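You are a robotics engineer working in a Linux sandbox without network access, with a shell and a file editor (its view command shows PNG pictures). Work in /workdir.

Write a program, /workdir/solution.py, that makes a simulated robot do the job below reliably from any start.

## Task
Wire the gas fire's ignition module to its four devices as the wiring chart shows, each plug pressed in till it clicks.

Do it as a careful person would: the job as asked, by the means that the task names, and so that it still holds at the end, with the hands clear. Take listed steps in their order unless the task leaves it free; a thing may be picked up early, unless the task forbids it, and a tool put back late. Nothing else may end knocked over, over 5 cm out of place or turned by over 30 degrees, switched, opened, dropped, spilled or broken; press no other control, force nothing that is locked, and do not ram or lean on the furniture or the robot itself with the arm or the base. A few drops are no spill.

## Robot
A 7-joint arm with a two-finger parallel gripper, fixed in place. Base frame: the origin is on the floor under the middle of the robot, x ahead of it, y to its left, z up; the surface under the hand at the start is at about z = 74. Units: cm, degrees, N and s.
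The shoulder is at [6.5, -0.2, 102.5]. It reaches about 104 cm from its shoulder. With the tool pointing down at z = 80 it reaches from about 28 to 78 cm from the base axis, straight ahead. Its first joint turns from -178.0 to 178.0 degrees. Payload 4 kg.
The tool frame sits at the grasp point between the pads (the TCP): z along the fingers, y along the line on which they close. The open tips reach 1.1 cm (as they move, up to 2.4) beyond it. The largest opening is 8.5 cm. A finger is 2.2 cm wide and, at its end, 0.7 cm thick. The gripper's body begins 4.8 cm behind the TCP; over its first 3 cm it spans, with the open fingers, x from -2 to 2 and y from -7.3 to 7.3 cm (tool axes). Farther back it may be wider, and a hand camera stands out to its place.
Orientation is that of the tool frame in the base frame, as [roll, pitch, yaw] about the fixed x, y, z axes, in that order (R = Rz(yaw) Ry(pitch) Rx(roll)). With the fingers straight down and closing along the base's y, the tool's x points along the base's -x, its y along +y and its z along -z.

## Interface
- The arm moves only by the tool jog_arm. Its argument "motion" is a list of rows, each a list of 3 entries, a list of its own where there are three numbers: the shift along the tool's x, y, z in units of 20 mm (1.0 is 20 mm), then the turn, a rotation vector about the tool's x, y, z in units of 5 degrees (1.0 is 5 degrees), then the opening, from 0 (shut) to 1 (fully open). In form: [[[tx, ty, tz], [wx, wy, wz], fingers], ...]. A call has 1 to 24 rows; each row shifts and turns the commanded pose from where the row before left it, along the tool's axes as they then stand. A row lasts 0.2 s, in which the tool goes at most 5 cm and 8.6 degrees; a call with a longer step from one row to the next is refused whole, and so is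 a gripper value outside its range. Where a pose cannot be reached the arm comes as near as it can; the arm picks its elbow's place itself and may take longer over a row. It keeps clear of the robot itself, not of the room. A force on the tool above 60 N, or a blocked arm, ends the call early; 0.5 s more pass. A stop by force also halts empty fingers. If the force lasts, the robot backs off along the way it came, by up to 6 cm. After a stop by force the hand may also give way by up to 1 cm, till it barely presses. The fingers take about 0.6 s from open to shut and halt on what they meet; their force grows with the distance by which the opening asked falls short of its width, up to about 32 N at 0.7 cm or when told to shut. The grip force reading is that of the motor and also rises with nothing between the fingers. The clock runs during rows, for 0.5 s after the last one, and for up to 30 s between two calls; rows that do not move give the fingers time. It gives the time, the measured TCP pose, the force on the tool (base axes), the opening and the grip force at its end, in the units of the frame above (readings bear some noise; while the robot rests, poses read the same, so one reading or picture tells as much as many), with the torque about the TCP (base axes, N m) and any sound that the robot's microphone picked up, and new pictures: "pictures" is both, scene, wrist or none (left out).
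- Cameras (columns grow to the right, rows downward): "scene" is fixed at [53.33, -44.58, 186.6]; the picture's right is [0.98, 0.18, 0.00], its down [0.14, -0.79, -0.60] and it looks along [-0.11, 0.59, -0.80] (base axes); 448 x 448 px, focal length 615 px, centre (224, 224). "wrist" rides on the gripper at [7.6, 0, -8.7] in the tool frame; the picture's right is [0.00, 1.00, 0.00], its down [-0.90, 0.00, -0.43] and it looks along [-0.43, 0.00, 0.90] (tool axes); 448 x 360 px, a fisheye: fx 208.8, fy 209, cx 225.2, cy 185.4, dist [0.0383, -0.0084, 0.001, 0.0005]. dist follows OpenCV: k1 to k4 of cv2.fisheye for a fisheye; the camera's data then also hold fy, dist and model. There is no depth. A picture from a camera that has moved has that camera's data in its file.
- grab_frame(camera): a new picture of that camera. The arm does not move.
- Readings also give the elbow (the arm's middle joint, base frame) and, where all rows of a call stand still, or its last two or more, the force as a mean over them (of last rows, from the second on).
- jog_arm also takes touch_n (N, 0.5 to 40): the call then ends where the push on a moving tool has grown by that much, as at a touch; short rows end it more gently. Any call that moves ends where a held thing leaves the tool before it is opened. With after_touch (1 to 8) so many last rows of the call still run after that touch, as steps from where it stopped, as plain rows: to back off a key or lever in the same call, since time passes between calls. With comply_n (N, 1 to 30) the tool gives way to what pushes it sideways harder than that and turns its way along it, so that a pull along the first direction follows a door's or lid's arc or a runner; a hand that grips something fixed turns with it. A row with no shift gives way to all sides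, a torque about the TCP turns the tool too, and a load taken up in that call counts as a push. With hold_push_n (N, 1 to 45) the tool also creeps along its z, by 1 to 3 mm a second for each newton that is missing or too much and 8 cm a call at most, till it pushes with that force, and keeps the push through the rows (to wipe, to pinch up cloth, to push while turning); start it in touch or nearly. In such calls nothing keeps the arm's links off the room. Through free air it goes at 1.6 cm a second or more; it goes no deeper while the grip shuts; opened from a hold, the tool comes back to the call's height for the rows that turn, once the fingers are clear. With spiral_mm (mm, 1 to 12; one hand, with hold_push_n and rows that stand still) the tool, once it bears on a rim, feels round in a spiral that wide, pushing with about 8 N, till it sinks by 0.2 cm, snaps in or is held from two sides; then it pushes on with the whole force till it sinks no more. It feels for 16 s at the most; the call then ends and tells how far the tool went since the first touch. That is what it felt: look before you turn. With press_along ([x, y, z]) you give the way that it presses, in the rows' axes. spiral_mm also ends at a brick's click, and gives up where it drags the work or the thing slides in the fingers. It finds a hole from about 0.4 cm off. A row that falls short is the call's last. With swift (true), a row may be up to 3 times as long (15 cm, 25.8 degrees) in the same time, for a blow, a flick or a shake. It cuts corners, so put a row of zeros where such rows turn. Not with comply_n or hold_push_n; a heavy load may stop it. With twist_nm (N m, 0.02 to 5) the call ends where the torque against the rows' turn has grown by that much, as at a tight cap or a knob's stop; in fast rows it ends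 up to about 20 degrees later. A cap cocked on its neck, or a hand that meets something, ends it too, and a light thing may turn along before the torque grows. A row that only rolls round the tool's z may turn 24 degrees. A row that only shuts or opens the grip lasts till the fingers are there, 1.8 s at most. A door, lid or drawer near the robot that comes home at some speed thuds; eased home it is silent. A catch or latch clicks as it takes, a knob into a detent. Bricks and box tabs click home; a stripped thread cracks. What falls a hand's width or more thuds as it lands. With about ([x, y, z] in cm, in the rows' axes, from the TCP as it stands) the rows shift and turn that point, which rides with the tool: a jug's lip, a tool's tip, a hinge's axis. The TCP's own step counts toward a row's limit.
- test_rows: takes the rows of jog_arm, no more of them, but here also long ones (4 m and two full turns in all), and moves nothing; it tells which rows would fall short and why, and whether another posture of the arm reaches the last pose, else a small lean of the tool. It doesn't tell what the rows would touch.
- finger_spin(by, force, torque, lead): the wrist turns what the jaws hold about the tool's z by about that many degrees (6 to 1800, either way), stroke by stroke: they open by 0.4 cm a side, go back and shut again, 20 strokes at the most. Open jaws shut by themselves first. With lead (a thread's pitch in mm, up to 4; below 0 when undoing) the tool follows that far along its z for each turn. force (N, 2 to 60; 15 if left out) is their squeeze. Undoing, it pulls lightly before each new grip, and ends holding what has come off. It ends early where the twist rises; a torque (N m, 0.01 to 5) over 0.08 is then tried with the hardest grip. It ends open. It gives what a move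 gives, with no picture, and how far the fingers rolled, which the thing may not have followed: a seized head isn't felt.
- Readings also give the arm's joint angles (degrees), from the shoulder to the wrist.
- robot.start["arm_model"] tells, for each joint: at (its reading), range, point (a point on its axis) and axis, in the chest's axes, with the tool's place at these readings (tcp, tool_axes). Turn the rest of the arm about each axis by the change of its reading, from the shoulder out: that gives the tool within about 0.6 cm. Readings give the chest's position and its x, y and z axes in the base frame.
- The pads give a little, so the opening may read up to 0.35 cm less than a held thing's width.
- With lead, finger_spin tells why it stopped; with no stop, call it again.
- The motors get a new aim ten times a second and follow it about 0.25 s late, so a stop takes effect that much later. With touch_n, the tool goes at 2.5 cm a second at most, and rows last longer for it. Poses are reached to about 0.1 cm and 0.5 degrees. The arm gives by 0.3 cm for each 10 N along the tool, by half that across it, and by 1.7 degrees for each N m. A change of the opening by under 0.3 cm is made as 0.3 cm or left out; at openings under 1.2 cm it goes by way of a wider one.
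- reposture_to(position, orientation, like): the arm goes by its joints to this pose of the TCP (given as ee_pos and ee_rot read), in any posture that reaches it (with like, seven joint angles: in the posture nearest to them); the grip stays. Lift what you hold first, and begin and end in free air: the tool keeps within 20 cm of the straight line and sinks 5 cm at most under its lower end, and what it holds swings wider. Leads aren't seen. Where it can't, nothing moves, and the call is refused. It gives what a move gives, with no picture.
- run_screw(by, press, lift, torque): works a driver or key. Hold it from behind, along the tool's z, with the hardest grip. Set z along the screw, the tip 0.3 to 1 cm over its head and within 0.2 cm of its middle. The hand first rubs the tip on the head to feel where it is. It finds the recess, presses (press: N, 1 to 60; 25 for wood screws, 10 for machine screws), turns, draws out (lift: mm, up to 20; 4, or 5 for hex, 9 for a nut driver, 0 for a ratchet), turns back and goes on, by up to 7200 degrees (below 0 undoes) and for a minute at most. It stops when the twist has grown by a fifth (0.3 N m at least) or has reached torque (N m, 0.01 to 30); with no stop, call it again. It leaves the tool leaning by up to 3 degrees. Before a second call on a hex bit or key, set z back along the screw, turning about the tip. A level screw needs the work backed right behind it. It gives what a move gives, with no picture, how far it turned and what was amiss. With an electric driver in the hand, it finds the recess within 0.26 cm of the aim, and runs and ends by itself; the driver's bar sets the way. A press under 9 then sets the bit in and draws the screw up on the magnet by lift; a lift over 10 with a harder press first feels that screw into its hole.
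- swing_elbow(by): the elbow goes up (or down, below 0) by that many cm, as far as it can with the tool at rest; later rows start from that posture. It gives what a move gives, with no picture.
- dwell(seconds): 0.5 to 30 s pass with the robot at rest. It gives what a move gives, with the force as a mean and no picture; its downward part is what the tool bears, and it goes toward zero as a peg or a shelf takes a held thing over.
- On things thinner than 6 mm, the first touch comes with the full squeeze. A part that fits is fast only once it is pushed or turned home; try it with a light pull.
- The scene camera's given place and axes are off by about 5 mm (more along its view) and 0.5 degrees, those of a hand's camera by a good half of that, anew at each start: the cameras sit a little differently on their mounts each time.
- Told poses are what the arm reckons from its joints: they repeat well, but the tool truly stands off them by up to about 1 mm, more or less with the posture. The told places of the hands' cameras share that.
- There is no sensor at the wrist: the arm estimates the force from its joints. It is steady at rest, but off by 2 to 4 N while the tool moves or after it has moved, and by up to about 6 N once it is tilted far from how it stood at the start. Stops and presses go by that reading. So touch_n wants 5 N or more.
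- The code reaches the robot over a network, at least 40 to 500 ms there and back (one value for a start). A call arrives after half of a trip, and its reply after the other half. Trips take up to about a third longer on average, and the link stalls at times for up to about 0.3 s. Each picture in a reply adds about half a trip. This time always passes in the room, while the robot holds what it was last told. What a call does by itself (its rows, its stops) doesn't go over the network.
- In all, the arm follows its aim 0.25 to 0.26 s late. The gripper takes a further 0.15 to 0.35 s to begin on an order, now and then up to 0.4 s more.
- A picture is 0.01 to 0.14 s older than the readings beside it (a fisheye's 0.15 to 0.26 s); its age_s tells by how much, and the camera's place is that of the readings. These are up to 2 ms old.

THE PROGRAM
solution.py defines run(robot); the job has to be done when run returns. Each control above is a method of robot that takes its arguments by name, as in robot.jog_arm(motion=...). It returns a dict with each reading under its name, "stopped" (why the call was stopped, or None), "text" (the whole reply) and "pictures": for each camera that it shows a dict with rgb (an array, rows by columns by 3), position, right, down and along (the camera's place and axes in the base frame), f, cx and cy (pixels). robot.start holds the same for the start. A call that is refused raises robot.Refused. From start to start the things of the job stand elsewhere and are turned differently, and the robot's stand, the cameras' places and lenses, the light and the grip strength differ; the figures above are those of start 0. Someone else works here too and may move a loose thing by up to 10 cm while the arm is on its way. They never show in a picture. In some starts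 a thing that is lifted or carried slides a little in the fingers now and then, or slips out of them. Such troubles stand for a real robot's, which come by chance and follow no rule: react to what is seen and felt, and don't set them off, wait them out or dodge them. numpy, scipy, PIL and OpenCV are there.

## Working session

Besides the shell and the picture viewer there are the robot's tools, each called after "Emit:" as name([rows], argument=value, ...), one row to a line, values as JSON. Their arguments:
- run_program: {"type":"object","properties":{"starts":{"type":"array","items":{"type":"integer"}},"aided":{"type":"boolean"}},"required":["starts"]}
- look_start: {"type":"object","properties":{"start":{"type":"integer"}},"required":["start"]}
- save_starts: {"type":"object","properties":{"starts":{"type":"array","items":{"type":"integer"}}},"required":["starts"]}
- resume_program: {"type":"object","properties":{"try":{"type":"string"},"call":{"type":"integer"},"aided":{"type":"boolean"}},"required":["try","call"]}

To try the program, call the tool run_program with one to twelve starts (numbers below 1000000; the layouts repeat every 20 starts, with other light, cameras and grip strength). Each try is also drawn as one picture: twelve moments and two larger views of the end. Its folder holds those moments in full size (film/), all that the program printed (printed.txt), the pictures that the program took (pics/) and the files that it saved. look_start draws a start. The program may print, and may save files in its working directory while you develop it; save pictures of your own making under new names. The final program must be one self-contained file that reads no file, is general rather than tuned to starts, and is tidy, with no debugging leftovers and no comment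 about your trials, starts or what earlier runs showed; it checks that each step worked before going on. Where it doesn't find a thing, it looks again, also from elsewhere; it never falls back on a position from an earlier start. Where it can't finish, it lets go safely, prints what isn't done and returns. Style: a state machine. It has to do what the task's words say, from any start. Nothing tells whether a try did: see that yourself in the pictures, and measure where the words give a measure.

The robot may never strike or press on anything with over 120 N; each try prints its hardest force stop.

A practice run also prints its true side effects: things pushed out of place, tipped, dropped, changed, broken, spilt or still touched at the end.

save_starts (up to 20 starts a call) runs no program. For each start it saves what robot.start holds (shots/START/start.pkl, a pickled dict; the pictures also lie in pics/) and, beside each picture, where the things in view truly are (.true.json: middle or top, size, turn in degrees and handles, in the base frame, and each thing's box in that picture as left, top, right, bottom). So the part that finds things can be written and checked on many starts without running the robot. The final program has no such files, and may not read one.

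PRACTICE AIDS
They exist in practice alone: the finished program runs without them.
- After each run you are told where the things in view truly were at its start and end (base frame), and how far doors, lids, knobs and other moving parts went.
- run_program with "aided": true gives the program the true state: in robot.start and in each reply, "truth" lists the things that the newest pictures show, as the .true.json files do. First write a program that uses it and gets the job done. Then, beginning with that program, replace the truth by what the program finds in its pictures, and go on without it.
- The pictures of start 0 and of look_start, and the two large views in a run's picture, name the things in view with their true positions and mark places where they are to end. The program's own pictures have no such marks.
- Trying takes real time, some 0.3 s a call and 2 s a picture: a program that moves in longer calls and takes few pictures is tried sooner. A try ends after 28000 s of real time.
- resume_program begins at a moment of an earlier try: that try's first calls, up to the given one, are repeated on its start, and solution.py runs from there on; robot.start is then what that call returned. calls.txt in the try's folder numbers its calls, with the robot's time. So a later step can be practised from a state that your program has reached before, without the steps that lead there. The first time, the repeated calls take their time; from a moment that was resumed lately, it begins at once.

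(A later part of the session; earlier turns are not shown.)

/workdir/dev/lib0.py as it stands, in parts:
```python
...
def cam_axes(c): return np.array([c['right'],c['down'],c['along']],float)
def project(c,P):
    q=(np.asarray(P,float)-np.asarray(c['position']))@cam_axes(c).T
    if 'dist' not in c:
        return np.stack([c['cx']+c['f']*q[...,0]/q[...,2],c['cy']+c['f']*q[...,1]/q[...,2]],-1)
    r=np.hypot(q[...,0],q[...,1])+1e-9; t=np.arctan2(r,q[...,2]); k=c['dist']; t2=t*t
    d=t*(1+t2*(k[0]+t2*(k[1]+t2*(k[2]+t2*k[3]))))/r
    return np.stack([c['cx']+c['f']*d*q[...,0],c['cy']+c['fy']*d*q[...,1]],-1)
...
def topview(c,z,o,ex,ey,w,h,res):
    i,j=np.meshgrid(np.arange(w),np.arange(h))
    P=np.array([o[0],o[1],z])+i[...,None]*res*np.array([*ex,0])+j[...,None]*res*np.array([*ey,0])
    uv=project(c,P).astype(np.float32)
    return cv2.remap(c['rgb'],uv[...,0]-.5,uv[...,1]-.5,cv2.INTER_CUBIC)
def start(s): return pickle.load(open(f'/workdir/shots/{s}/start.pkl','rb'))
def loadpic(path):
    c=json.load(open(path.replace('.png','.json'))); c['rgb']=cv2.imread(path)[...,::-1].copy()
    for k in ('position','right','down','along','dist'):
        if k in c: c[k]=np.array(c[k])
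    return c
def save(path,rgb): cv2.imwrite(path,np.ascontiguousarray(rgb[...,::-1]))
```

View /workdir/v/a.png

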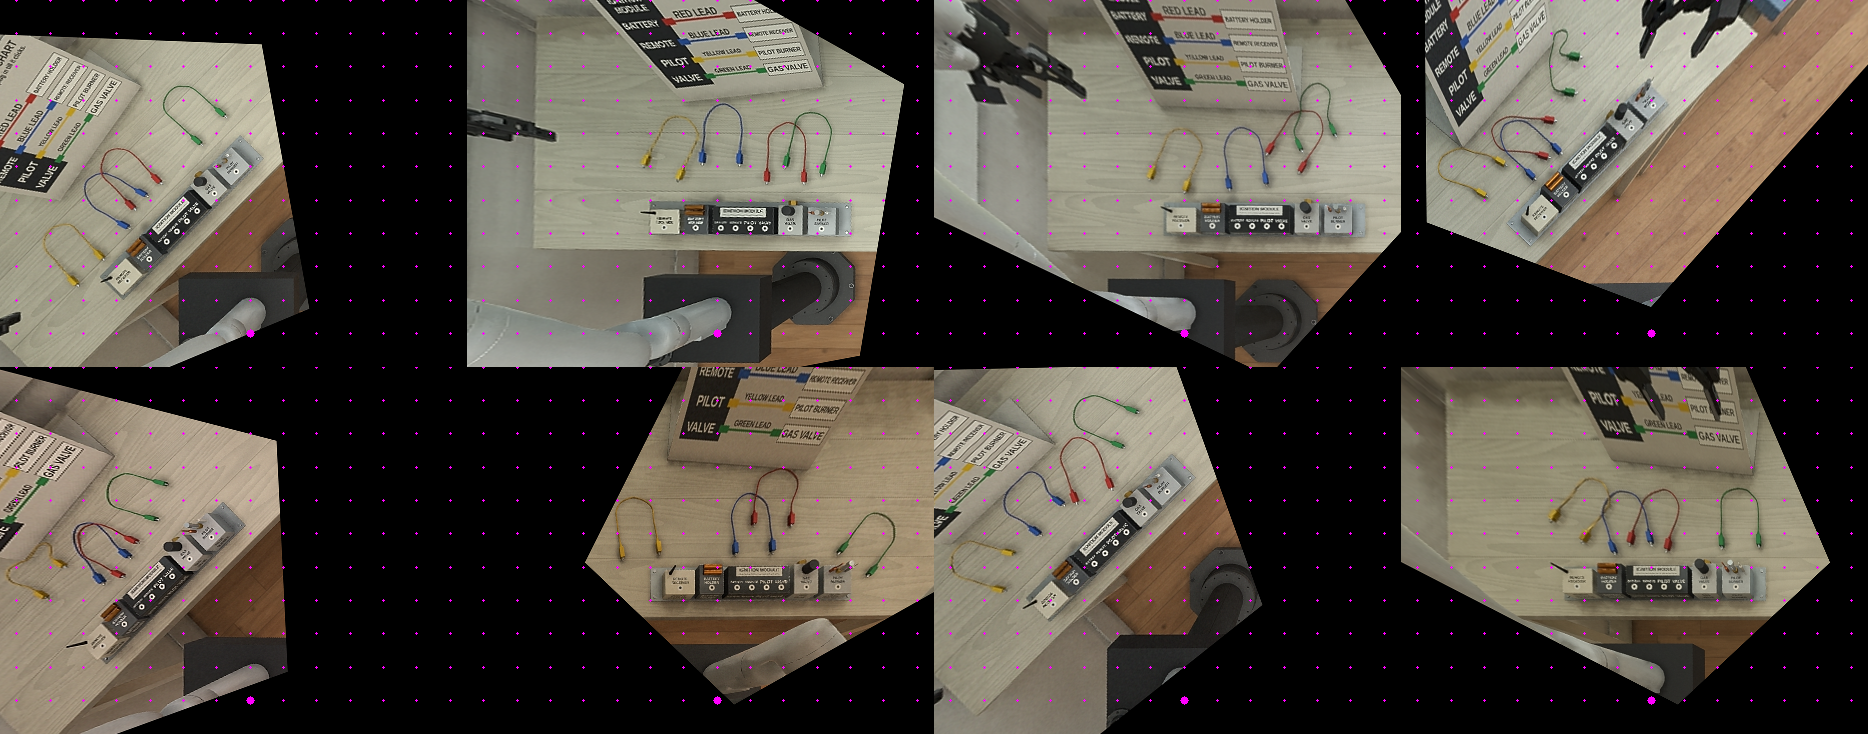

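```bash
cd /workdir; cat > dev/mv0.py <<'EOF'
def pose_of(r): return np.array(r['ee_pos'],float), Rot.from_euler('xyz',r['ee_rot'],degrees=True).as_matrix()
def toolR(az,tilt):
    # camera side (tool x) points to azimuth az; fingers lean toward it by tilt
    x=np.array([np.cos(np.radians(az)),np.sin(np.radians(az)),0]); z=np.array([0,0,-1.])
    t=np.radians(tilt); zz=z*np.cos(t)+x*np.sin(t); xx=x*np.cos(t)-z*np.sin(t)
    return np.column_stack([xx,np.cross(zz,xx),zz])
class Arm:
    def __init__(s,robot): s.r=robot; s.last=robot.start; s.g=s.last['gripper_width']/8.5; s.g=min(1,s.g)
    def go(s,p,R=None,g=None,step=4,turn=8,still=0,**kw):
        p0,R0=pose_of(s.last); R=R0 if R is None else R; p=p0 if p is None else np.array(p,float)
        if g is not None: s.g=g
        w=Rot.from_matrix(R0.T@R).as_rotvec(); n=max(1,int(np.ceil(max(np.linalg.norm(p-p0)/step,np.degrees(np.linalg.norm(w))/turn))))
        rows=[]
        for i in range(n):
            Ri=R0@Rot.from_rotvec(w*i/n).as_matrix()
            rows.append([list(map(float,Ri.T@(p-p0)/n/2)),list(map(float,np.degrees(w)/n/5)),float(s.g)])
        rows+=[[[0,0,0],[0,0,0],float(s.g)]]*still
        while len(rows)>24:
            s.r.jog_arm(motion=rows[:24]); rows=rows[24:]
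        s.last=s.r.jog_arm(motion=rows,**kw); q,Q=pose_of(s.last)
        print('go',np.round(p,2),'err',np.round(q-p,2),round(np.degrees(Rot.from_matrix(Q.T@R).magnitude()),2),'F',s.last['contact_force'],'w',s.last['gripper_width'],s.last['grip_force'],'J',s.last['joint angles'],s.last['stopped'])
        return s.last
EOF
cat > dev/e1.py <<'EOF'
def run(robot):
    a=Arm(robot)
    print({k:v for k,v in robot.start.items() if k not in('pictures','arm_model')})
    r=a.go([45,-8,100],toolR(180,0),pictures='wrist',still=2); print(r['text']); print(r.keys())
    a.go([38,-8,88],toolR(180,10),pictures='wrist',still=2)
    a.go([36,-8,82],toolR(180,20),pictures='wrist',still=2)
    a.go([36,10,84],toolR(180,20),pictures='wrist',still=2)
    a.go([36,-26,84],toolR(180,20),pictures='wrist',still=2)
    a.go([50,4,80],toolR(180,20),pictures='wrist',still=2)
    a.go([50,4,78],toolR(180,20),g=0.3,pictures='wrist',still=5)
    a.go([45,-10,100],toolR(180,0),g=0.15)
    a.go([38,-35,112],toolR(180,0),pictures='both',still=2)
    a.go([38,-35,112],toolR(90,0),pictures='scene',still=2)
    a.go([38,-35,120],toolR(180,0),g=0.3,pictures='scene',still=2)
    a.go([38,-35,120],toolR(270,0),pictures='scene',still=2)
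    print(robot.test_rows(motion=[[[0,0,-40],[0,0,0],1]]))
    r=robot.grab_frame(camera='wrist'); print(r.keys(), r['text'])
EOF
cat dev/lib0.py dev/mv0.py dev/e1.py > solution.py
```

```text
(no output)
```

Emit:
run_program(starts=[2], aided=true)

```text
start 2: the program ran to its end; ended at 26 s after 14 calls; force stops 0; side effects: none; picture: runs/003_start2/film.png
truly, at the start (base frame, cm): red lead middle [56.8, -20.7, 74.3]; red plug middle [46.7, -15.1, 74.6], turned -90.0 degrees; red plug middle [46.6, -26.1, 74.6], turned -90.0 degrees; blue lead middle [62.2, -1.6, 74.3]; blue plug middle [52.1, 4.1, 74.6], turned -91.0 degrees; blue plug middle [51.9, -6.9, 74.6], turned -91.0 degrees; yellow lead middle [58.6, 11.8, 74.3]; yellow plug middle [51.2, 20.7, 74.6], turned -112.0 degrees; yellow plug middle [47.1, 10.5, 74.6], turned -112.0 degrees; green lead middle [60.1, -28.3, 74.4]; green plug middle [51.3, -20.9, 74.6], turned -102.0 degrees; green plug middle [49.1, -31.6, 74.6], turned -102.0 degrees
truly, at the end (base frame, cm): red lead middle [56.8, -20.7, 74.3]; red plug middle [46.7, -15.1, 74.6], turned -90.0 degrees; red plug middle [46.6, -26.1, 74.6], turned -90.0 degrees; blue lead middle [62.2, -1.6, 74.3]; blue plug middle [52.1, 4.1, 74.6], turned -91.0 degrees; blue plug middle [51.9, -6.9, 74.6], turned -91.0 degrees; yellow lead middle [58.6, 11.8, 74.3]; yellow plug middle [51.2, 20.7, 74.6], turned -112.0 degrees; yellow plug middle [47.1, 10.5, 74.6], turned -112.0 degrees; green lead middle [60.1, -28.3, 74.4]; green plug middle [51.3, -20.9, 74.6], turned -102.0 degrees; green plug middle [49.1, -31.6, 74.6], turned -102.0 degrees
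7 0.1 J [-81.6, 40.2, -79.6, 63.2, 40.9, 104.0, 107.2] None
go [ 38. -35. 120.] err [-0.03  0.03 -2.01] 20.91 F [0.3, -0.3, -1.9] w 2.56 0.1 J [-77.1, 42.4, -89.0, 50.5, 49.3, 117.0, 175.7] None
go [ 38. -35. 120.] err [-0.06  0.14 -2.1 ] 110.0 F [0.0, 0.0, -1.4] w 2.56 0.1 J [-77.3, 43.2, -91.6, 51.2, 51.1, 117.6, 175.3] None
{'stopped': None, 'text': 'would fall short: row 1 (row 1: joint 6, 7 at its end (1 is at the shoulder); short by 79.7 cm and 0.0 degrees; no clear posture reaches the last pose from here)', 'would fall short': 'row 1 (row 1: joint 6, 7 at its end (1 is at the shoulder); short by 79.7 cm and 0.0 degrees; no clear posture reaches the last pose from here)', 'truth': [{'name': 'red lead', 'centre': [56.8, -20.7, 74.3], 'corners': [[48.9, -26.1, 74.6], [61.6, -23.9, 74.2], [60.7, -16.6, 74.2], [49.0, -15.1, 74.6]], 'top_z': 74.6}, {'name': 'red plug', 'centre': [46.7, -15.1, 74.6], 'size': [1.3, 1.3, 5.0], 'yaw': -90.0, 'tilt': 90, 'foot_top_z': [74.0, 75.3]}, {'name': 'red plug', 'centre': [46.6, -26.1, 74.6], 'size': [1.3, 1.3, 5.0], 'yaw': -90.0, 'tilt': 90, 'foot_top_z': [74.0, 75.3]}, {'name': 'blue lead', 'centre': [62.2, -1.6, 74.3], 'corners': [[54.2, -7.0, 74.6], [66.5, -5.3, 74.2], [66.7, 1.8, 74.2], [54.4, 4.0, 74.6]], 'top_z': 74.6}, {'name': 'blue plug', 'centre': [52.1, 4.1, 74.6], 'size': [1.3, 1.3, 5.0], 'yaw': -91.0, 'tilt': 90, 'foot_top_z': [74.0, 75.3]}, {'name': 'blue plug', 'centre': [51.9, -6.9, 74.6], 'size': [1.3, 1.3, 5.0], 'yaw': -91.0, 'tilt': 90, 'foot_top_z': [74.0, 75.3]}, {'name': 'yellow lead', 'centre': [58.6, 11.8, 74.3], 'corners': [[59.8, 6.1, 74.2], [64.1, 13.9, 74.2], [53.3, 19.9, 74.6], [49.2, 9.7, 74.6]], 'top_z': 74.6}, {'name': 'yellow plug', 'centre': [51.2, 20.7, 74.6], 'size': [1.3, 1.3, 5.0], 'yaw': -112.0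, 'tilt': 90, 'foot_top_z': [74.0, 75.3]}, {'name': 'yellow plug', 'centre': [47.1, 10.5, 74.6], 'size': [1.3, 1.3, 5.0], 'yaw': -112.0, 'tilt': 90, 'foot_top_z': [74.0, 75.3]}, {'name': 'green lead', 'centre': [60.1, -28.3, 74.4], 'corners': [[64.0, -32.3, 74.2], [65.3, -25.2, 74.5], [53.5, -21.3, 74.6], [51.3, -32.1, 74.6]], 'top_z': 74.6}, {'name': 'green plug', 'centre': [51.3, -20.9, 74.6], 'size': [1.3, 1.3, 5.0], 'yaw': -102.0, 'tilt': 90, 'foot_top_z': [74.0, 75.3]}, {'name': 'green plug', 'centre': [49.1, -31.6, 74.6], 'size': [1.3, 1.3, 5.0], 'yaw': -102.0, 'tilt': 90, 'foot_top_z': [74.0, 75.3]}], 'pictures': {}}
dict_keys(['stopped', 'text', 'taken', 'truth', 'pictures']) taken
```

```bash
cd /workdir; cut -c1-260 runs/003_start2/printed.txt | head -40; ls runs/003_start2 runs/003_start2/pics; cat runs/003_start2/calls.txt | cut -c1-200 | head -5; python3 -c "
import cv2,glob,numpy as np
f=sorted(glob.glob('runs/003_start2/pics/*wrist.png')); print(f)
ims=[cv2.resize(cv2.imread(x),None,fx=1.4,fy=1.4,interpolation=cv2.INTER_CUBIC) for x in f if '000' not in x][:7]
del ims[5]
cv2.imwrite('v/a.png',np.vstack([np.hstack(ims[:3]),np.hstack(ims[3:6])]))
f=sorted(glob.glob('runs/003_start2/pics/*scene.png')); print(f)
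ims=[cv2.imread(x) for x in f if '000' not in x]
cv2.imwrite('v/b.png',np.hstack(ims))
"
```

```text
{'stopped': None, 'text': 'time: 0.0\nee_pos: [50.3, 20.65, 99.15]\nee_rot: [180.0, 0.1, 179.9]\ncontact_force: [0.0, 0.0, 0.0]\ntorque: [0.0, 0.0, 0.0]\ngripper_width: 8.52\ngrip_force: 0.0\njoint angles: [1.9, 32.0, -38.6, 80.5, 20.2, 74.3, 138.3]\nelbow: [2
go [ 45.  -8. 100.] err [-0.02  0.03  0.07] 0.14 F [-0.2, 0.3, -1.1] w 8.52 0.0 J [-45.9, 20.9, -46.7, 96.7, 16.2, 69.3, 175.2] None
time: 2.5
ee_pos: [44.98, -7.97, 100.07]
ee_rot: [-179.9, 0.0, 179.9]
contact_force: [-0.2, 0.3, -1.1]
mean force: [-0.47, 0.07, -0.88]
torque: [-0.06, -0.16, 0.0]
gripper_width: 8.52
grip_force: 0.0
joint angles: [-45.9, 20.9, -46.7, 96.7, 16.2, 69.3, 175.2]
elbow: [15.6, -10.99, 141.89]
joints allow a turn about the tool's z of: [360.0, -50.0]
chest position: [-0.0, -0.0, 102.47]
chest axes: [[1.0, 0.0, 0.0], [0.0, 1.0, 0.0], [0.0, 0.0, 1.0]]
dict_keys(['stopped', 'text', 'time', 'ee_pos', 'ee_rot', 'contact_force', 'mean force', 'torque', 'gripper_width', 'grip_force', 'joint angles', 'elbow', "joints allow a turn about the tool's z of", 'chest position', 'chest axes', 'truth', 'pictures'])
go [38. -8. 88.] err [-0.02 -0.05 -0.01] 0.28 F [-0.6, -0.9, -0.7] w 8.52 0.2 J [-48.2, 33.5, -51.8, 111.8, 29.6, 60.8, 161.4] None
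go [36. -8. 82.] err [ 0.06  0.04 -0.07] 0.22 F [0.0, 0.3, -0.3] w 8.52 0.1 J [-41.0, 43.9, -45.1, 110.6, 33.5, 62.4, 156.9] None
go [36. 10. 84.] err [0.01 0.04 0.07] 0.2 F [0.4, -0.4, -0.6] w 8.52 0.1 J [-18.3, 43.1, -49.2, 108.8, 25.3, 62.0, 136.5] None
go [ 36. -26.  84.] err [-0.06 -0.05 -0.09] 0.22 F [-0.1, 0.1, -0.3] w 8.52 0.1 J [-65.1, 53.5, -57.3, 95.5, 47.8, 80.7, 172.2] None
go [50.  4. 80.] err [0.02 0.09 0.03] 0.22 F [-0.2, 0.3, -0.2] w 8.52 0.0 J [-23.0, 62.3, -55.1, 82.4, 40.4, 79.4, 142.5] None
go [50.  4. 78.] err [-0.04 -0.06  0.09] 0.26 F [-0.6, -0.1, -1.3] w 2.56 0.0 J [-23.0, 63.7, -54.1, 83.4, 41.7, 76.9, 142.0] None
go [ 45. -10. 100.] err [0.08 0.03 0.03] 0.3 F [-0.2, 1.3, -2.6] w 1.27 0.0 J [-61.4, 34.5, -75.7, 95.6, 34.3, 77.2, 160.2] None
go [ 38. -35. 112.] err [ 0.82  3.17 -1.59] 0.41 F [0.2, 0.1, -0.7] w 1.27 0.0 J [-78.8, 56.2, -110.2, 69.9, 61.5, 117.5, 175.2] None
go [ 38. -35. 112.] err [0.05 0.09 0.02] 0.33 F [-0.8, 1.7, -1.0] w 1.27 0.1 J [-81.6, 40.2, -79.6, 63.2, 40.9, 104.0, 107.2] None
go [ 38. -35. 120.] err [-0.03  0.03 -2.01] 20.91 F [0.3, -0.3, -1.9] w 2.56 0.1 J [-77.1, 42.4, -89.0, 50.5, 49.3, 117.0, 175.7] None
go [ 38. -35. 120.] err [-0.06  0.14 -2.1 ] 110.0 F [0.0, 0.0, -1.4] w 2.56 0.1 J [-77.3, 43.2, -91.6, 51.2, 51.1, 117.6, 175.3] None
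{'stopped': None, 'text': 'would fall short: row 1 (row 1: joint 6, 7 at its end (1 is at the shoulder); short by 79.7 cm and 0.0 degrees; no clear posture reaches the last pose from here)', 'would fall short': 'row 1 (row 1: joint 6, 7 at its end (1 is at the
dict_keys(['stopped', 'text', 'taken', 'truth', 'pictures']) taken
runs/003_start2:
calls.txt
film
film.png
pics
printed.txt
solution.py

runs/003_start2/pics:
000_scene.json
000_scene.png
000_wrist.json
000_wrist.png
001_wrist.json
001_wrist.png
002_wrist.json
002_wrist.png
003_wrist.json
003_wrist.png
005_wrist.json
005_wrist.png
006_wrist.json
006_wrist.png
007_wrist.json
007_wrist.png
009_wrist.json
009_wrist.png
011_scene.json
011_scene.png
011_wrist.json
011_wrist.png
012_scene.json
012_scene.png
013_scene.json
013_scene.png
014_scene.json
014_scene.png
016_wrist.json
016_wrist.png
1 2.5 s jog_arm
2 4.3 s jog_arm
3 5.7 s jog_arm
4 7.7 s jog_arm
5 10.7 s jog_arm
['runs/003_start2/pics/000_wrist.png', 'runs/003_start2/pics/001_wrist.png', 'runs/003_start2/pics/002_wrist.png', 'runs/003_start2/pics/003_wrist.png', 'runs/003_start2/pics/005_wrist.png', 'runs/003_start2/pics/006_wrist.png', 'runs/003_start2/pics/007_wrist.png', 'runs/003_start2/pics/009_wrist.png', 'runs/003_start2/pics/011_wrist.png', 'runs/003_start2/pics/016_wrist.png']
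['runs/003_start2/pics/000_scene.png', 'runs/003_start2/pics/011_scene.png', 'runs/003_start2/pics/012_scene.png', 'runs/003_start2/pics/013_scene.png', 'runs/003_start2/pics/014_scene.png']
```

View /workdir/v/a.png

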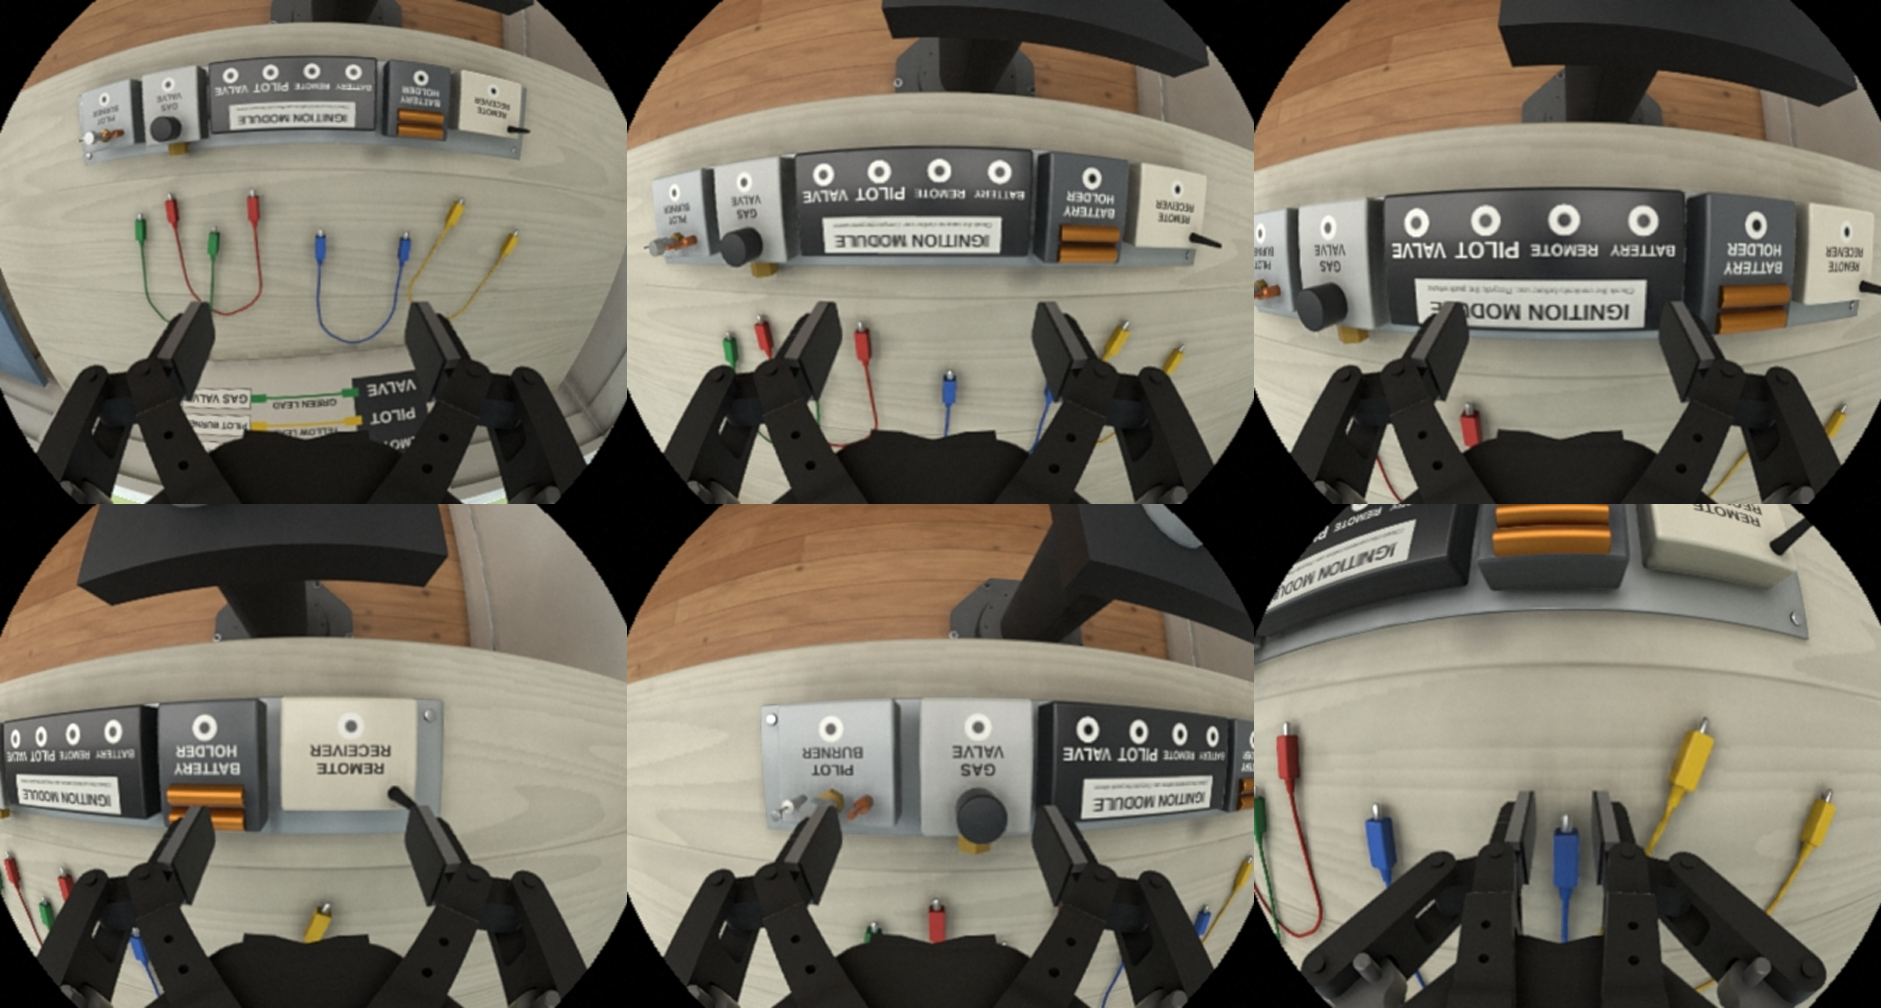

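View /workdir/v/b.png

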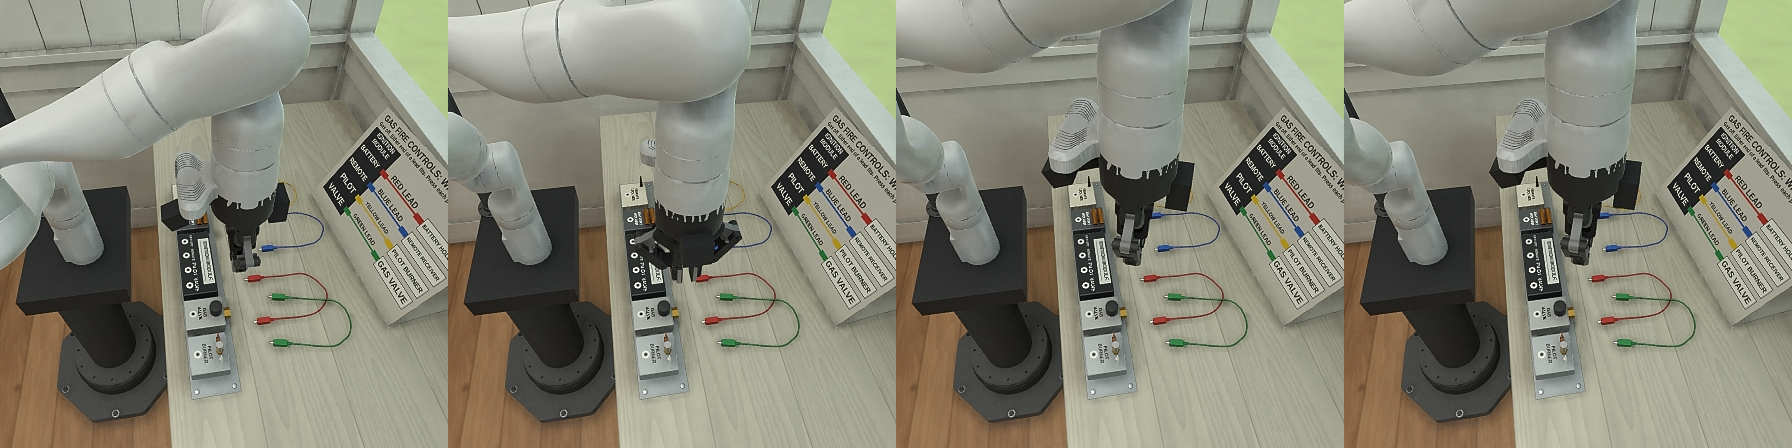

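```bash
cd /workdir; cat > dev/e2.py <<'EOF'
def run(robot):
    a=Arm(robot)
    c=robot.start['pictures']['scene']
    P=c['position']+62*c['along']+8*c['down']
    a.go(None,g=0.15,still=4)
    for x in (-c['right'],-c['along'],c['along']):
        z=c['down']; R=np.column_stack([x,np.cross(z,x),z])
        try:
            a.last=robot.reposture_to(position=list(map(float,P)),orientation=list(map(float,Rot.from_matrix(R).as_euler('xyz',degrees=True))))
            print(a.last['text'])
            a.go(P,R,pictures='scene',still=2)
            print('POSE',a.last['ee_pos'],a.last['ee_rot'])
        except robot.Refused as e: print('refused',e)
EOF
cat dev/lib0.py dev/mv0.py dev/e2.py > solution.py
```

```text
(no output)
```

Emit:
run_program(starts=[7])

```text
start 7: the program ran to its end; ended at 24 s after 7 calls; force stops 0; side effects: none; picture: runs/004_start7/film.png
truly, at the start (base frame, cm): red lead middle [59.7, -28.0, 74.3]; red plug middle [50.6, -21.0, 74.6], turned -99.0 degrees; red plug middle [48.8, -31.9, 74.6], turned -99.0 degrees; blue lead middle [56.0, -14.8, 74.3]; blue plug middle [47.9, -6.6, 74.6], turned -107.0 degrees; blue plug middle [44.7, -17.1, 74.6], turned -107.0 degrees; yellow lead middle [60.6, 1.1, 74.3]; yellow plug middle [54.3, 10.8, 74.6], turned -119.0 degrees; yellow plug middle [49.0, 1.2, 74.6], turned -119.0 degrees; green lead middle [55.4, -47.0, 74.3]; green plug middle [45.7, -40.7, 74.6], turned -95.0 degrees; green plug middle [44.8, -51.7, 74.6], turned -95.0 degrees
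truly, at the end (base frame, cm): red plug middle [50.6, -21.0, 74.6], turned -99.0 degrees; red plug middle [48.8, -31.9, 74.6], turned -99.0 degrees; blue lead middle [56.0, -14.8, 74.3]; blue plug middle [47.9, -6.6, 74.6], turned -107.0 degrees; blue plug middle [44.7, -17.1, 74.6], turned -107.0 degrees; yellow lead middle [60.6, 1.1, 74.3]; yellow plug middle [54.3, 10.8, 74.6], turned -119.0 degrees; yellow plug middle [49.0, 1.2, 74.6], turned -119.0 degrees; green lead middle [55.4, -47.0, 74.3]; green plug middle [45.7, -40.7, 74.6], turned -95.0 degrees; green plug middle [44.8, -51.7, 74.6], turned -95.0 degrees
go [ 46.98  12.09 100.52] err [-0.02  0.03  0.  ] 0.0 F [0.0, 0.0, 0.0] w 1.22 0.1 J [-17.9, 26.3, -51.2, 90.9, 21.2, 73.0, 143.4] None
time: 7.2
ee_pos: [32.05, 3.32, 102.79]
ee_rot: [-133.9, 0.0, 39.4]
contact_force: [-0.4, -2.8, -1.1]
torque: [0.43, 0.05, -0.23]
gripper_width: 1.22
grip_force: 0.1
joint angles: [-32.0, 23.9, -17.7, 99.8, -19.0, 95.7, 57.4]
elbow: [19.98, -9.4, 141.01]
chest position: [-0.01, 0.01, 102.49]
chest axes: [[1.0, 0.0, 0.0], [0.0, 1.0, 0.0], [0.0, 0.0, 1.0]]
go [ 32.06   3.29 102.82] err [-0.01  0.03 -0.02] 0.2 F [-0.3, -2.9, -1.0] w 1.22 0.0 J [-32.0, 23.9, -17.7, 99.8, -18.9, 95.7, 57.4] None
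POSE [32.05, 3.32, 102.8] [-133.9, 0.0, 39.5]
time: 12.8
ee_pos: [32.07, 3.28, 102.74]
ee_rot: [-179.6, -46.1, 128.9]
contact_force: [0.2, -2.0, 0.2]
torque: [0.16, 0.05, -0.16]
gripper_width: 1.22
grip_force: 0.0
joint angles: [-52.7, 31.7, -50.4, 99.1, -10.1, 91.4, 131.6]
elbow: [18.51, -17.7, 138.5]
chest position: [-0.01, 0.01, 102.49]
chest axes: [[1.0, 0.0, 0.0], [0.0, 1.0, 0.0], [0.0, 0.0, 1.0]]
go [ 32.06   3.29 102.82] err [ 0.02 -0.02  0.02] 0.42 F [-1.0, -2.9, -0.7] w 1.22 0.1 J [-52.8, 31.7, -50.6, 99.0, -10.0, 91.6, 132.2] None
POSE [32.08, 3.27, 102.84] [179.7, -46.1, 129.9]
time: 22.9
ee_pos: [32.07, 3.29, 102.79]
ee_rot: [179.9, 46.4, -50.9]
contact_force: [0.2, -2.3, -1.8]
torque: [0.36, 0.09, -0.17]
gripper_width: 1.22
grip_force: 0.2
joint angles: [-27.9, 23.4, -11.7, 100.0, -20.2, 96.5, -30.4]
elbow: [20.4, -8.3, 141.11]
chest position: [-0.01, 0.01, 102.49]
chest axes: [[1.0, 0.0, 0.0], [0.0, 1.0, 0.0], [0.0, 0.0, 1.0]]
go [ 32.06   3.29 102.82] err [ 0.02 -0.01  0.1 ] 0.54 F [0.8, -2.8, -0.5] w 1.22 0.0 J [-27.6, 23.2, -11.9, 99.8, -19.9, 96.6, -30.5] None
POSE [32.08, 3.28, 102.92] [179.9, 45.9, -50.3]
```

```bash
cd /workdir; cat > dev/t.py <<'EOF'
import sys,glob; sys.path.insert(0,'dev')
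from lib0 import *
f=sorted(glob.glob('runs/004_start7/pics/*scene.png'))[1:]
poses=[([32.05, 3.32, 102.8],[-133.9, 0.0, 39.5]),([32.08, 3.27, 102.84],[179.7, -46.1, 129.9])]
ims=[]
for k,(fn,(p,e)) in enumerate(zip(f,poses)):
    c=loadpic(fn); R=Rot.from_euler('xyz',e,degrees=True).as_matrix()
    s=28
    i,j=np.meshgrid(np.arange(26*s),np.arange(32*s))
    P=np.array(p)+(i/s-13)[...,None]*R[:,k]+(j/s-28)[...,None]*R[:,2]
    uv=project(c,P).astype(np.float32)
    im=cv2.remap(c['rgb'],uv[...,0]-.5,uv[...,1]-.5,cv2.INTER_CUBIC); im=(255*(im/255)**.6).astype(np.uint8)
    for x in range(-12,13,2):
        for z in range(-26,4,2): cv2.circle(im,((x+13)*s,(z+28)*s),4 if x==0 and z==0 else 1,(255,0,255),-1)
        cv2.putText(im,str(x),((x+13)*s-8,12),0,.4,(255,0,0))
    for z in range(-26,4,2): cv2.putText(im,str(z),(0,(z+28)*s+4),0,.4,(255,0,0))
    ims.append(im)
save('v/a.png',np.hstack(ims))
EOF
python3 dev/t.py
```

```text
(no output)
```

View /workdir/v/a.png

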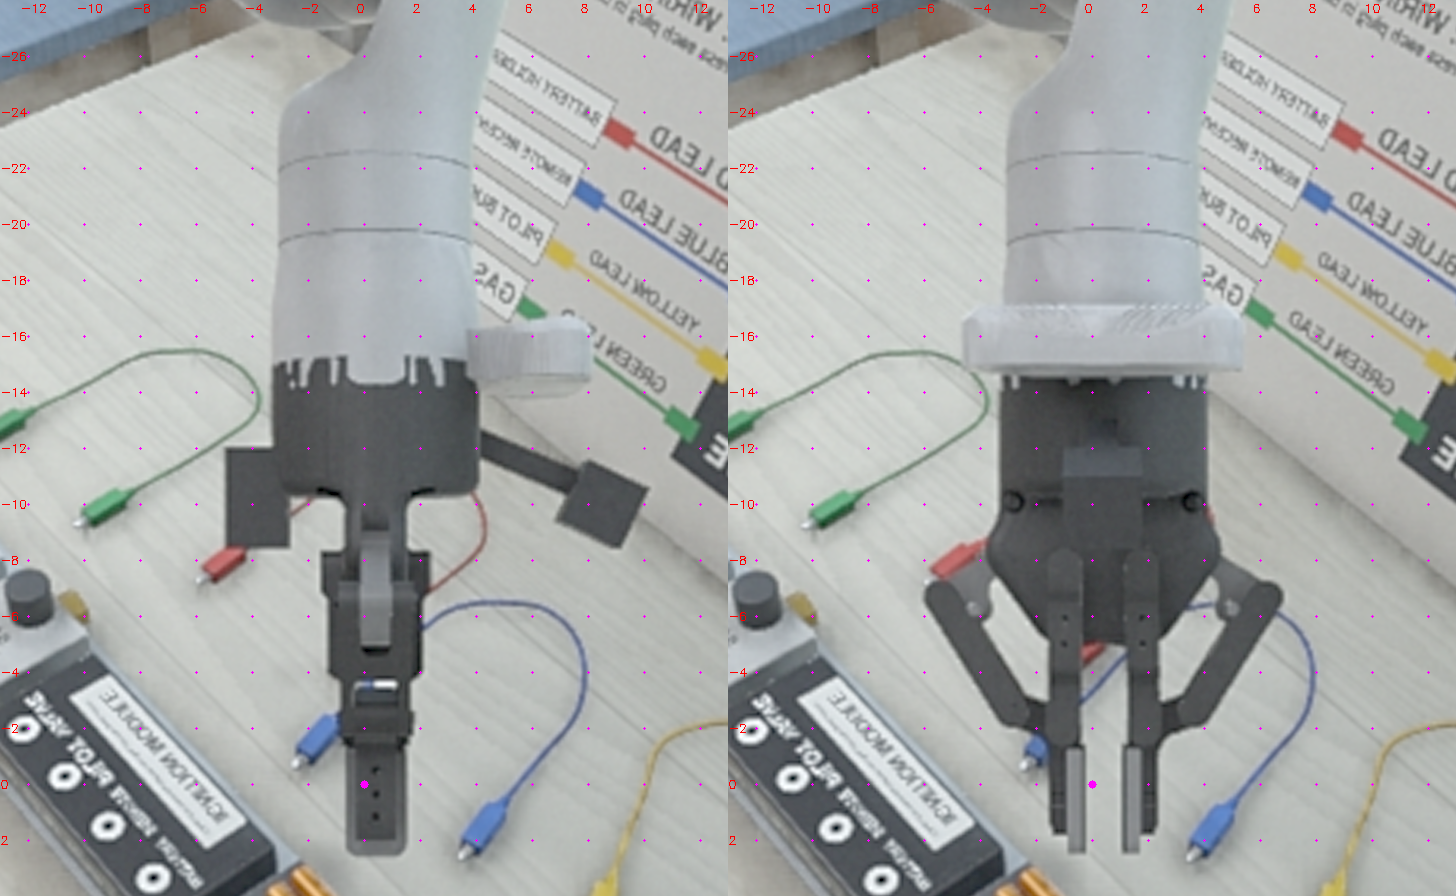

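```bash
cd /workdir; cat > dev/t.py <<'EOF'
import sys,glob; sys.path.insert(0,'dev')
from lib0 import *
from scipy.optimize import least_squares
f=[f'runs/003_start2/pics/00{k}_wrist.png' for k in (1,2,3,5,6)]
cs=[loadpic(x) for x in f]
res=.05
def kern(res,a=.4,b=.55,c=.9):
    n=int(c/res)+2; r=np.hypot(*np.mgrid[-n:n+1,-n:n+1])*res
    ring=np.clip((r-b)/res+.5,0,1)*np.clip((c-r)/res+.5,0,1); core=np.clip((a-r)/res+.5,0,1)
    return (ring/ring.sum()-core/core.sum()).astype(np.float32)
ims=[];obs=[]
for c in cs:
    im=topview(c,77,(40,24),(0,-1),(-1,0),1300,260,res); g=im.mean(2).astype(np.float32)
    s=cv2.filter2D(g,-1,kern(res))
    pk=np.argwhere((s==cv2.dilate(s,np.ones((41,41))))&(s>45))
    for j,i in pk:
        di=(s[j,i+1]-s[j,i-1])/(2*(2*s[j,i]-s[j,i+1]-s[j,i-1])) if 0<i<1299 else 0
        dj=(s[j+1,i]-s[j-1,i])/(2*(2*s[j,i]-s[j+1,i]-s[j-1,i])) if 0<j<259 else 0
        P=np.array([40-(j+dj)*res,24-(i+di)*res,77])
        if P[0]<33.5: obs.append((c,P,project(c,P))); cv2.circle(im,(i,j),2,(255,0,0),-1)
    ims.append(im)
save('v/a.png',np.vstack(ims[1:]))
ys=sorted([o[1][1] for o in obs if o[0] is cs[0]],reverse=True); print(np.round(ys,1))
idx=[int(np.argmin(np.abs(np.array(ys)-o[1][1]))) for o in obs]
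def fun(x):
    S=x[6:].reshape(-1,3); r=[]
    for (c,P,uv),k in zip(obs,idx):
        A=cam_axes(c); c2=dict(c); c2['position']=c['position']+x[:3]@A; A2=Rot.from_rotvec(x[3:6]).as_matrix()@A
        c2['right'],c2['down'],c2['along']=A2
        r+=list((project(c2,S[k])-uv)/.2)
    return np.r_[r,x[:3]/.3,x[3:6]/.006]
x=least_squares(fun,np.r_[np.zeros(6),np.array([[32,y,77] for y in ys]).ravel()],loss='soft_l1')
print(np.round(x.x[:3],3),np.degrees(x.x[3:6])); S=x.x[6:].reshape(-1,3); print(np.round(S,2), np.round(np.diff(S[:,1]),2)); print(np.round(x.fun[:-6]*.2,2))
EOF
python3 dev/t.py
```

```text
[ 14.3  12.4   3.2  -0.6  -4.   -8.3 -12.5 -16.8 -20.1 -24.1 -27.9 -33.2]
[ 0.013  0.492 -0.122] [ 0.09446173 -0.23347958 -0.06026405]
[[ 33.19  14.19  77.86]
 [ 31.77  12.22  77.72]
 [ 31.72   3.31  77.61]
 [ 30.66  -0.56  77.38]
 [ 31.7   -3.91  77.52]
 [ 31.69  -8.13  77.49]
 [ 31.69 -12.37  77.45]
 [ 31.68 -16.59  77.47]
 [ 30.59 -19.73  77.6 ]
 [ 31.68 -23.83  77.49]
 [ 30.65 -28.84  76.28]
 [ 31.68 -32.82  77.51]] [-1.97 -8.91 -3.87 -3.35 -4.22 -4.24 -4.22 -3.14 -4.1  -5.01 -3.98]
[ 1.900e-01 -2.200e-01 -2.700e-01  1.000e-01  1.200e-01  4.000e-02
  3.000e-02  7.000e-02  8.000e-02  8.000e-02  1.000e-02  9.000e-02
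  4.000e-02  4.000e-02  4.000e-02  1.000e-02  1.200e-01 -3.000e-02
 -7.400e-01 -2.540e+00 -2.380e+00  1.800e-01  8.800e-01 -1.930e+00
  4.100e-01 -1.300e-01  1.281e+01 -1.041e+01 -8.950e+00 -1.012e+01
 -4.800e-01  2.000e-01 -2.000e-01 -1.000e-02 -2.900e-01  3.000e-02
 -2.100e-01  4.000e-02 -1.400e-01 -0.000e+00 -3.000e-02 -3.000e-02
 -2.000e-02 -0.000e+00  4.000e-02  2.000e-02  1.200e-01  3.200e-01
  3.900e-01 -4.000e-02 -7.800e-01  1.120e+00  5.000e-02 -2.494e+01
  8.900e-01 -1.900e-01 -8.140e+00 -1.263e+01 -1.550e+01  1.052e+01
  7.000e-02  3.000e-02  2.400e-01 -2.700e-01 -1.000e-02 -1.500e-01
 -3.000e-02 -1.200e-01  7.000e-02 -1.200e-01  1.100e-01 -1.300e-01
 -1.000e-02 -1.000e-01 -1.400e-01  7.000e-02  5.580e+00  1.590e+00
  1.080e+00  1.780e+00 -7.000e-02  7.000e-01 -1.551e+01  3.567e+01
  5.630e+00  2.493e+01 -3.000e-02 -6.000e-02  2.515e+01 -1.706e+01
 -3.400e-01  3.200e-01  2.900e-01 -4.000e-02  1.100e-01 -2.000e-02
  1.200e-01 -7.000e-02  1.000e-02 -5.000e-02 -2.100e-01 -3.000e-02
 -4.004e+01  1.294e+01  4.000e-02 -3.000e-02 -3.800e-01  1.756e+01
 -1.870e+01 -1.654e+01  4.290e+00 -5.590e+00 -1.900e-01 -2.000e-02
  1.300e-01 -1.000e-01 -2.000e-02 -1.000e-01 -3.200e-01 -8.000e-02
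 -1.300e-01 -5.000e-02 -0.000e+00  8.000e-02  4.800e-01  1.800e-01
  1.000e-01 -8.700e-01 -1.600e-01 -6.100e-01  5.000e-02  1.101e+01
  1.800e-01  1.201e+01  6.400e-01  1.298e+01  6.000e-02  1.402e+01
 -4.900e-01  2.541e+01]
```

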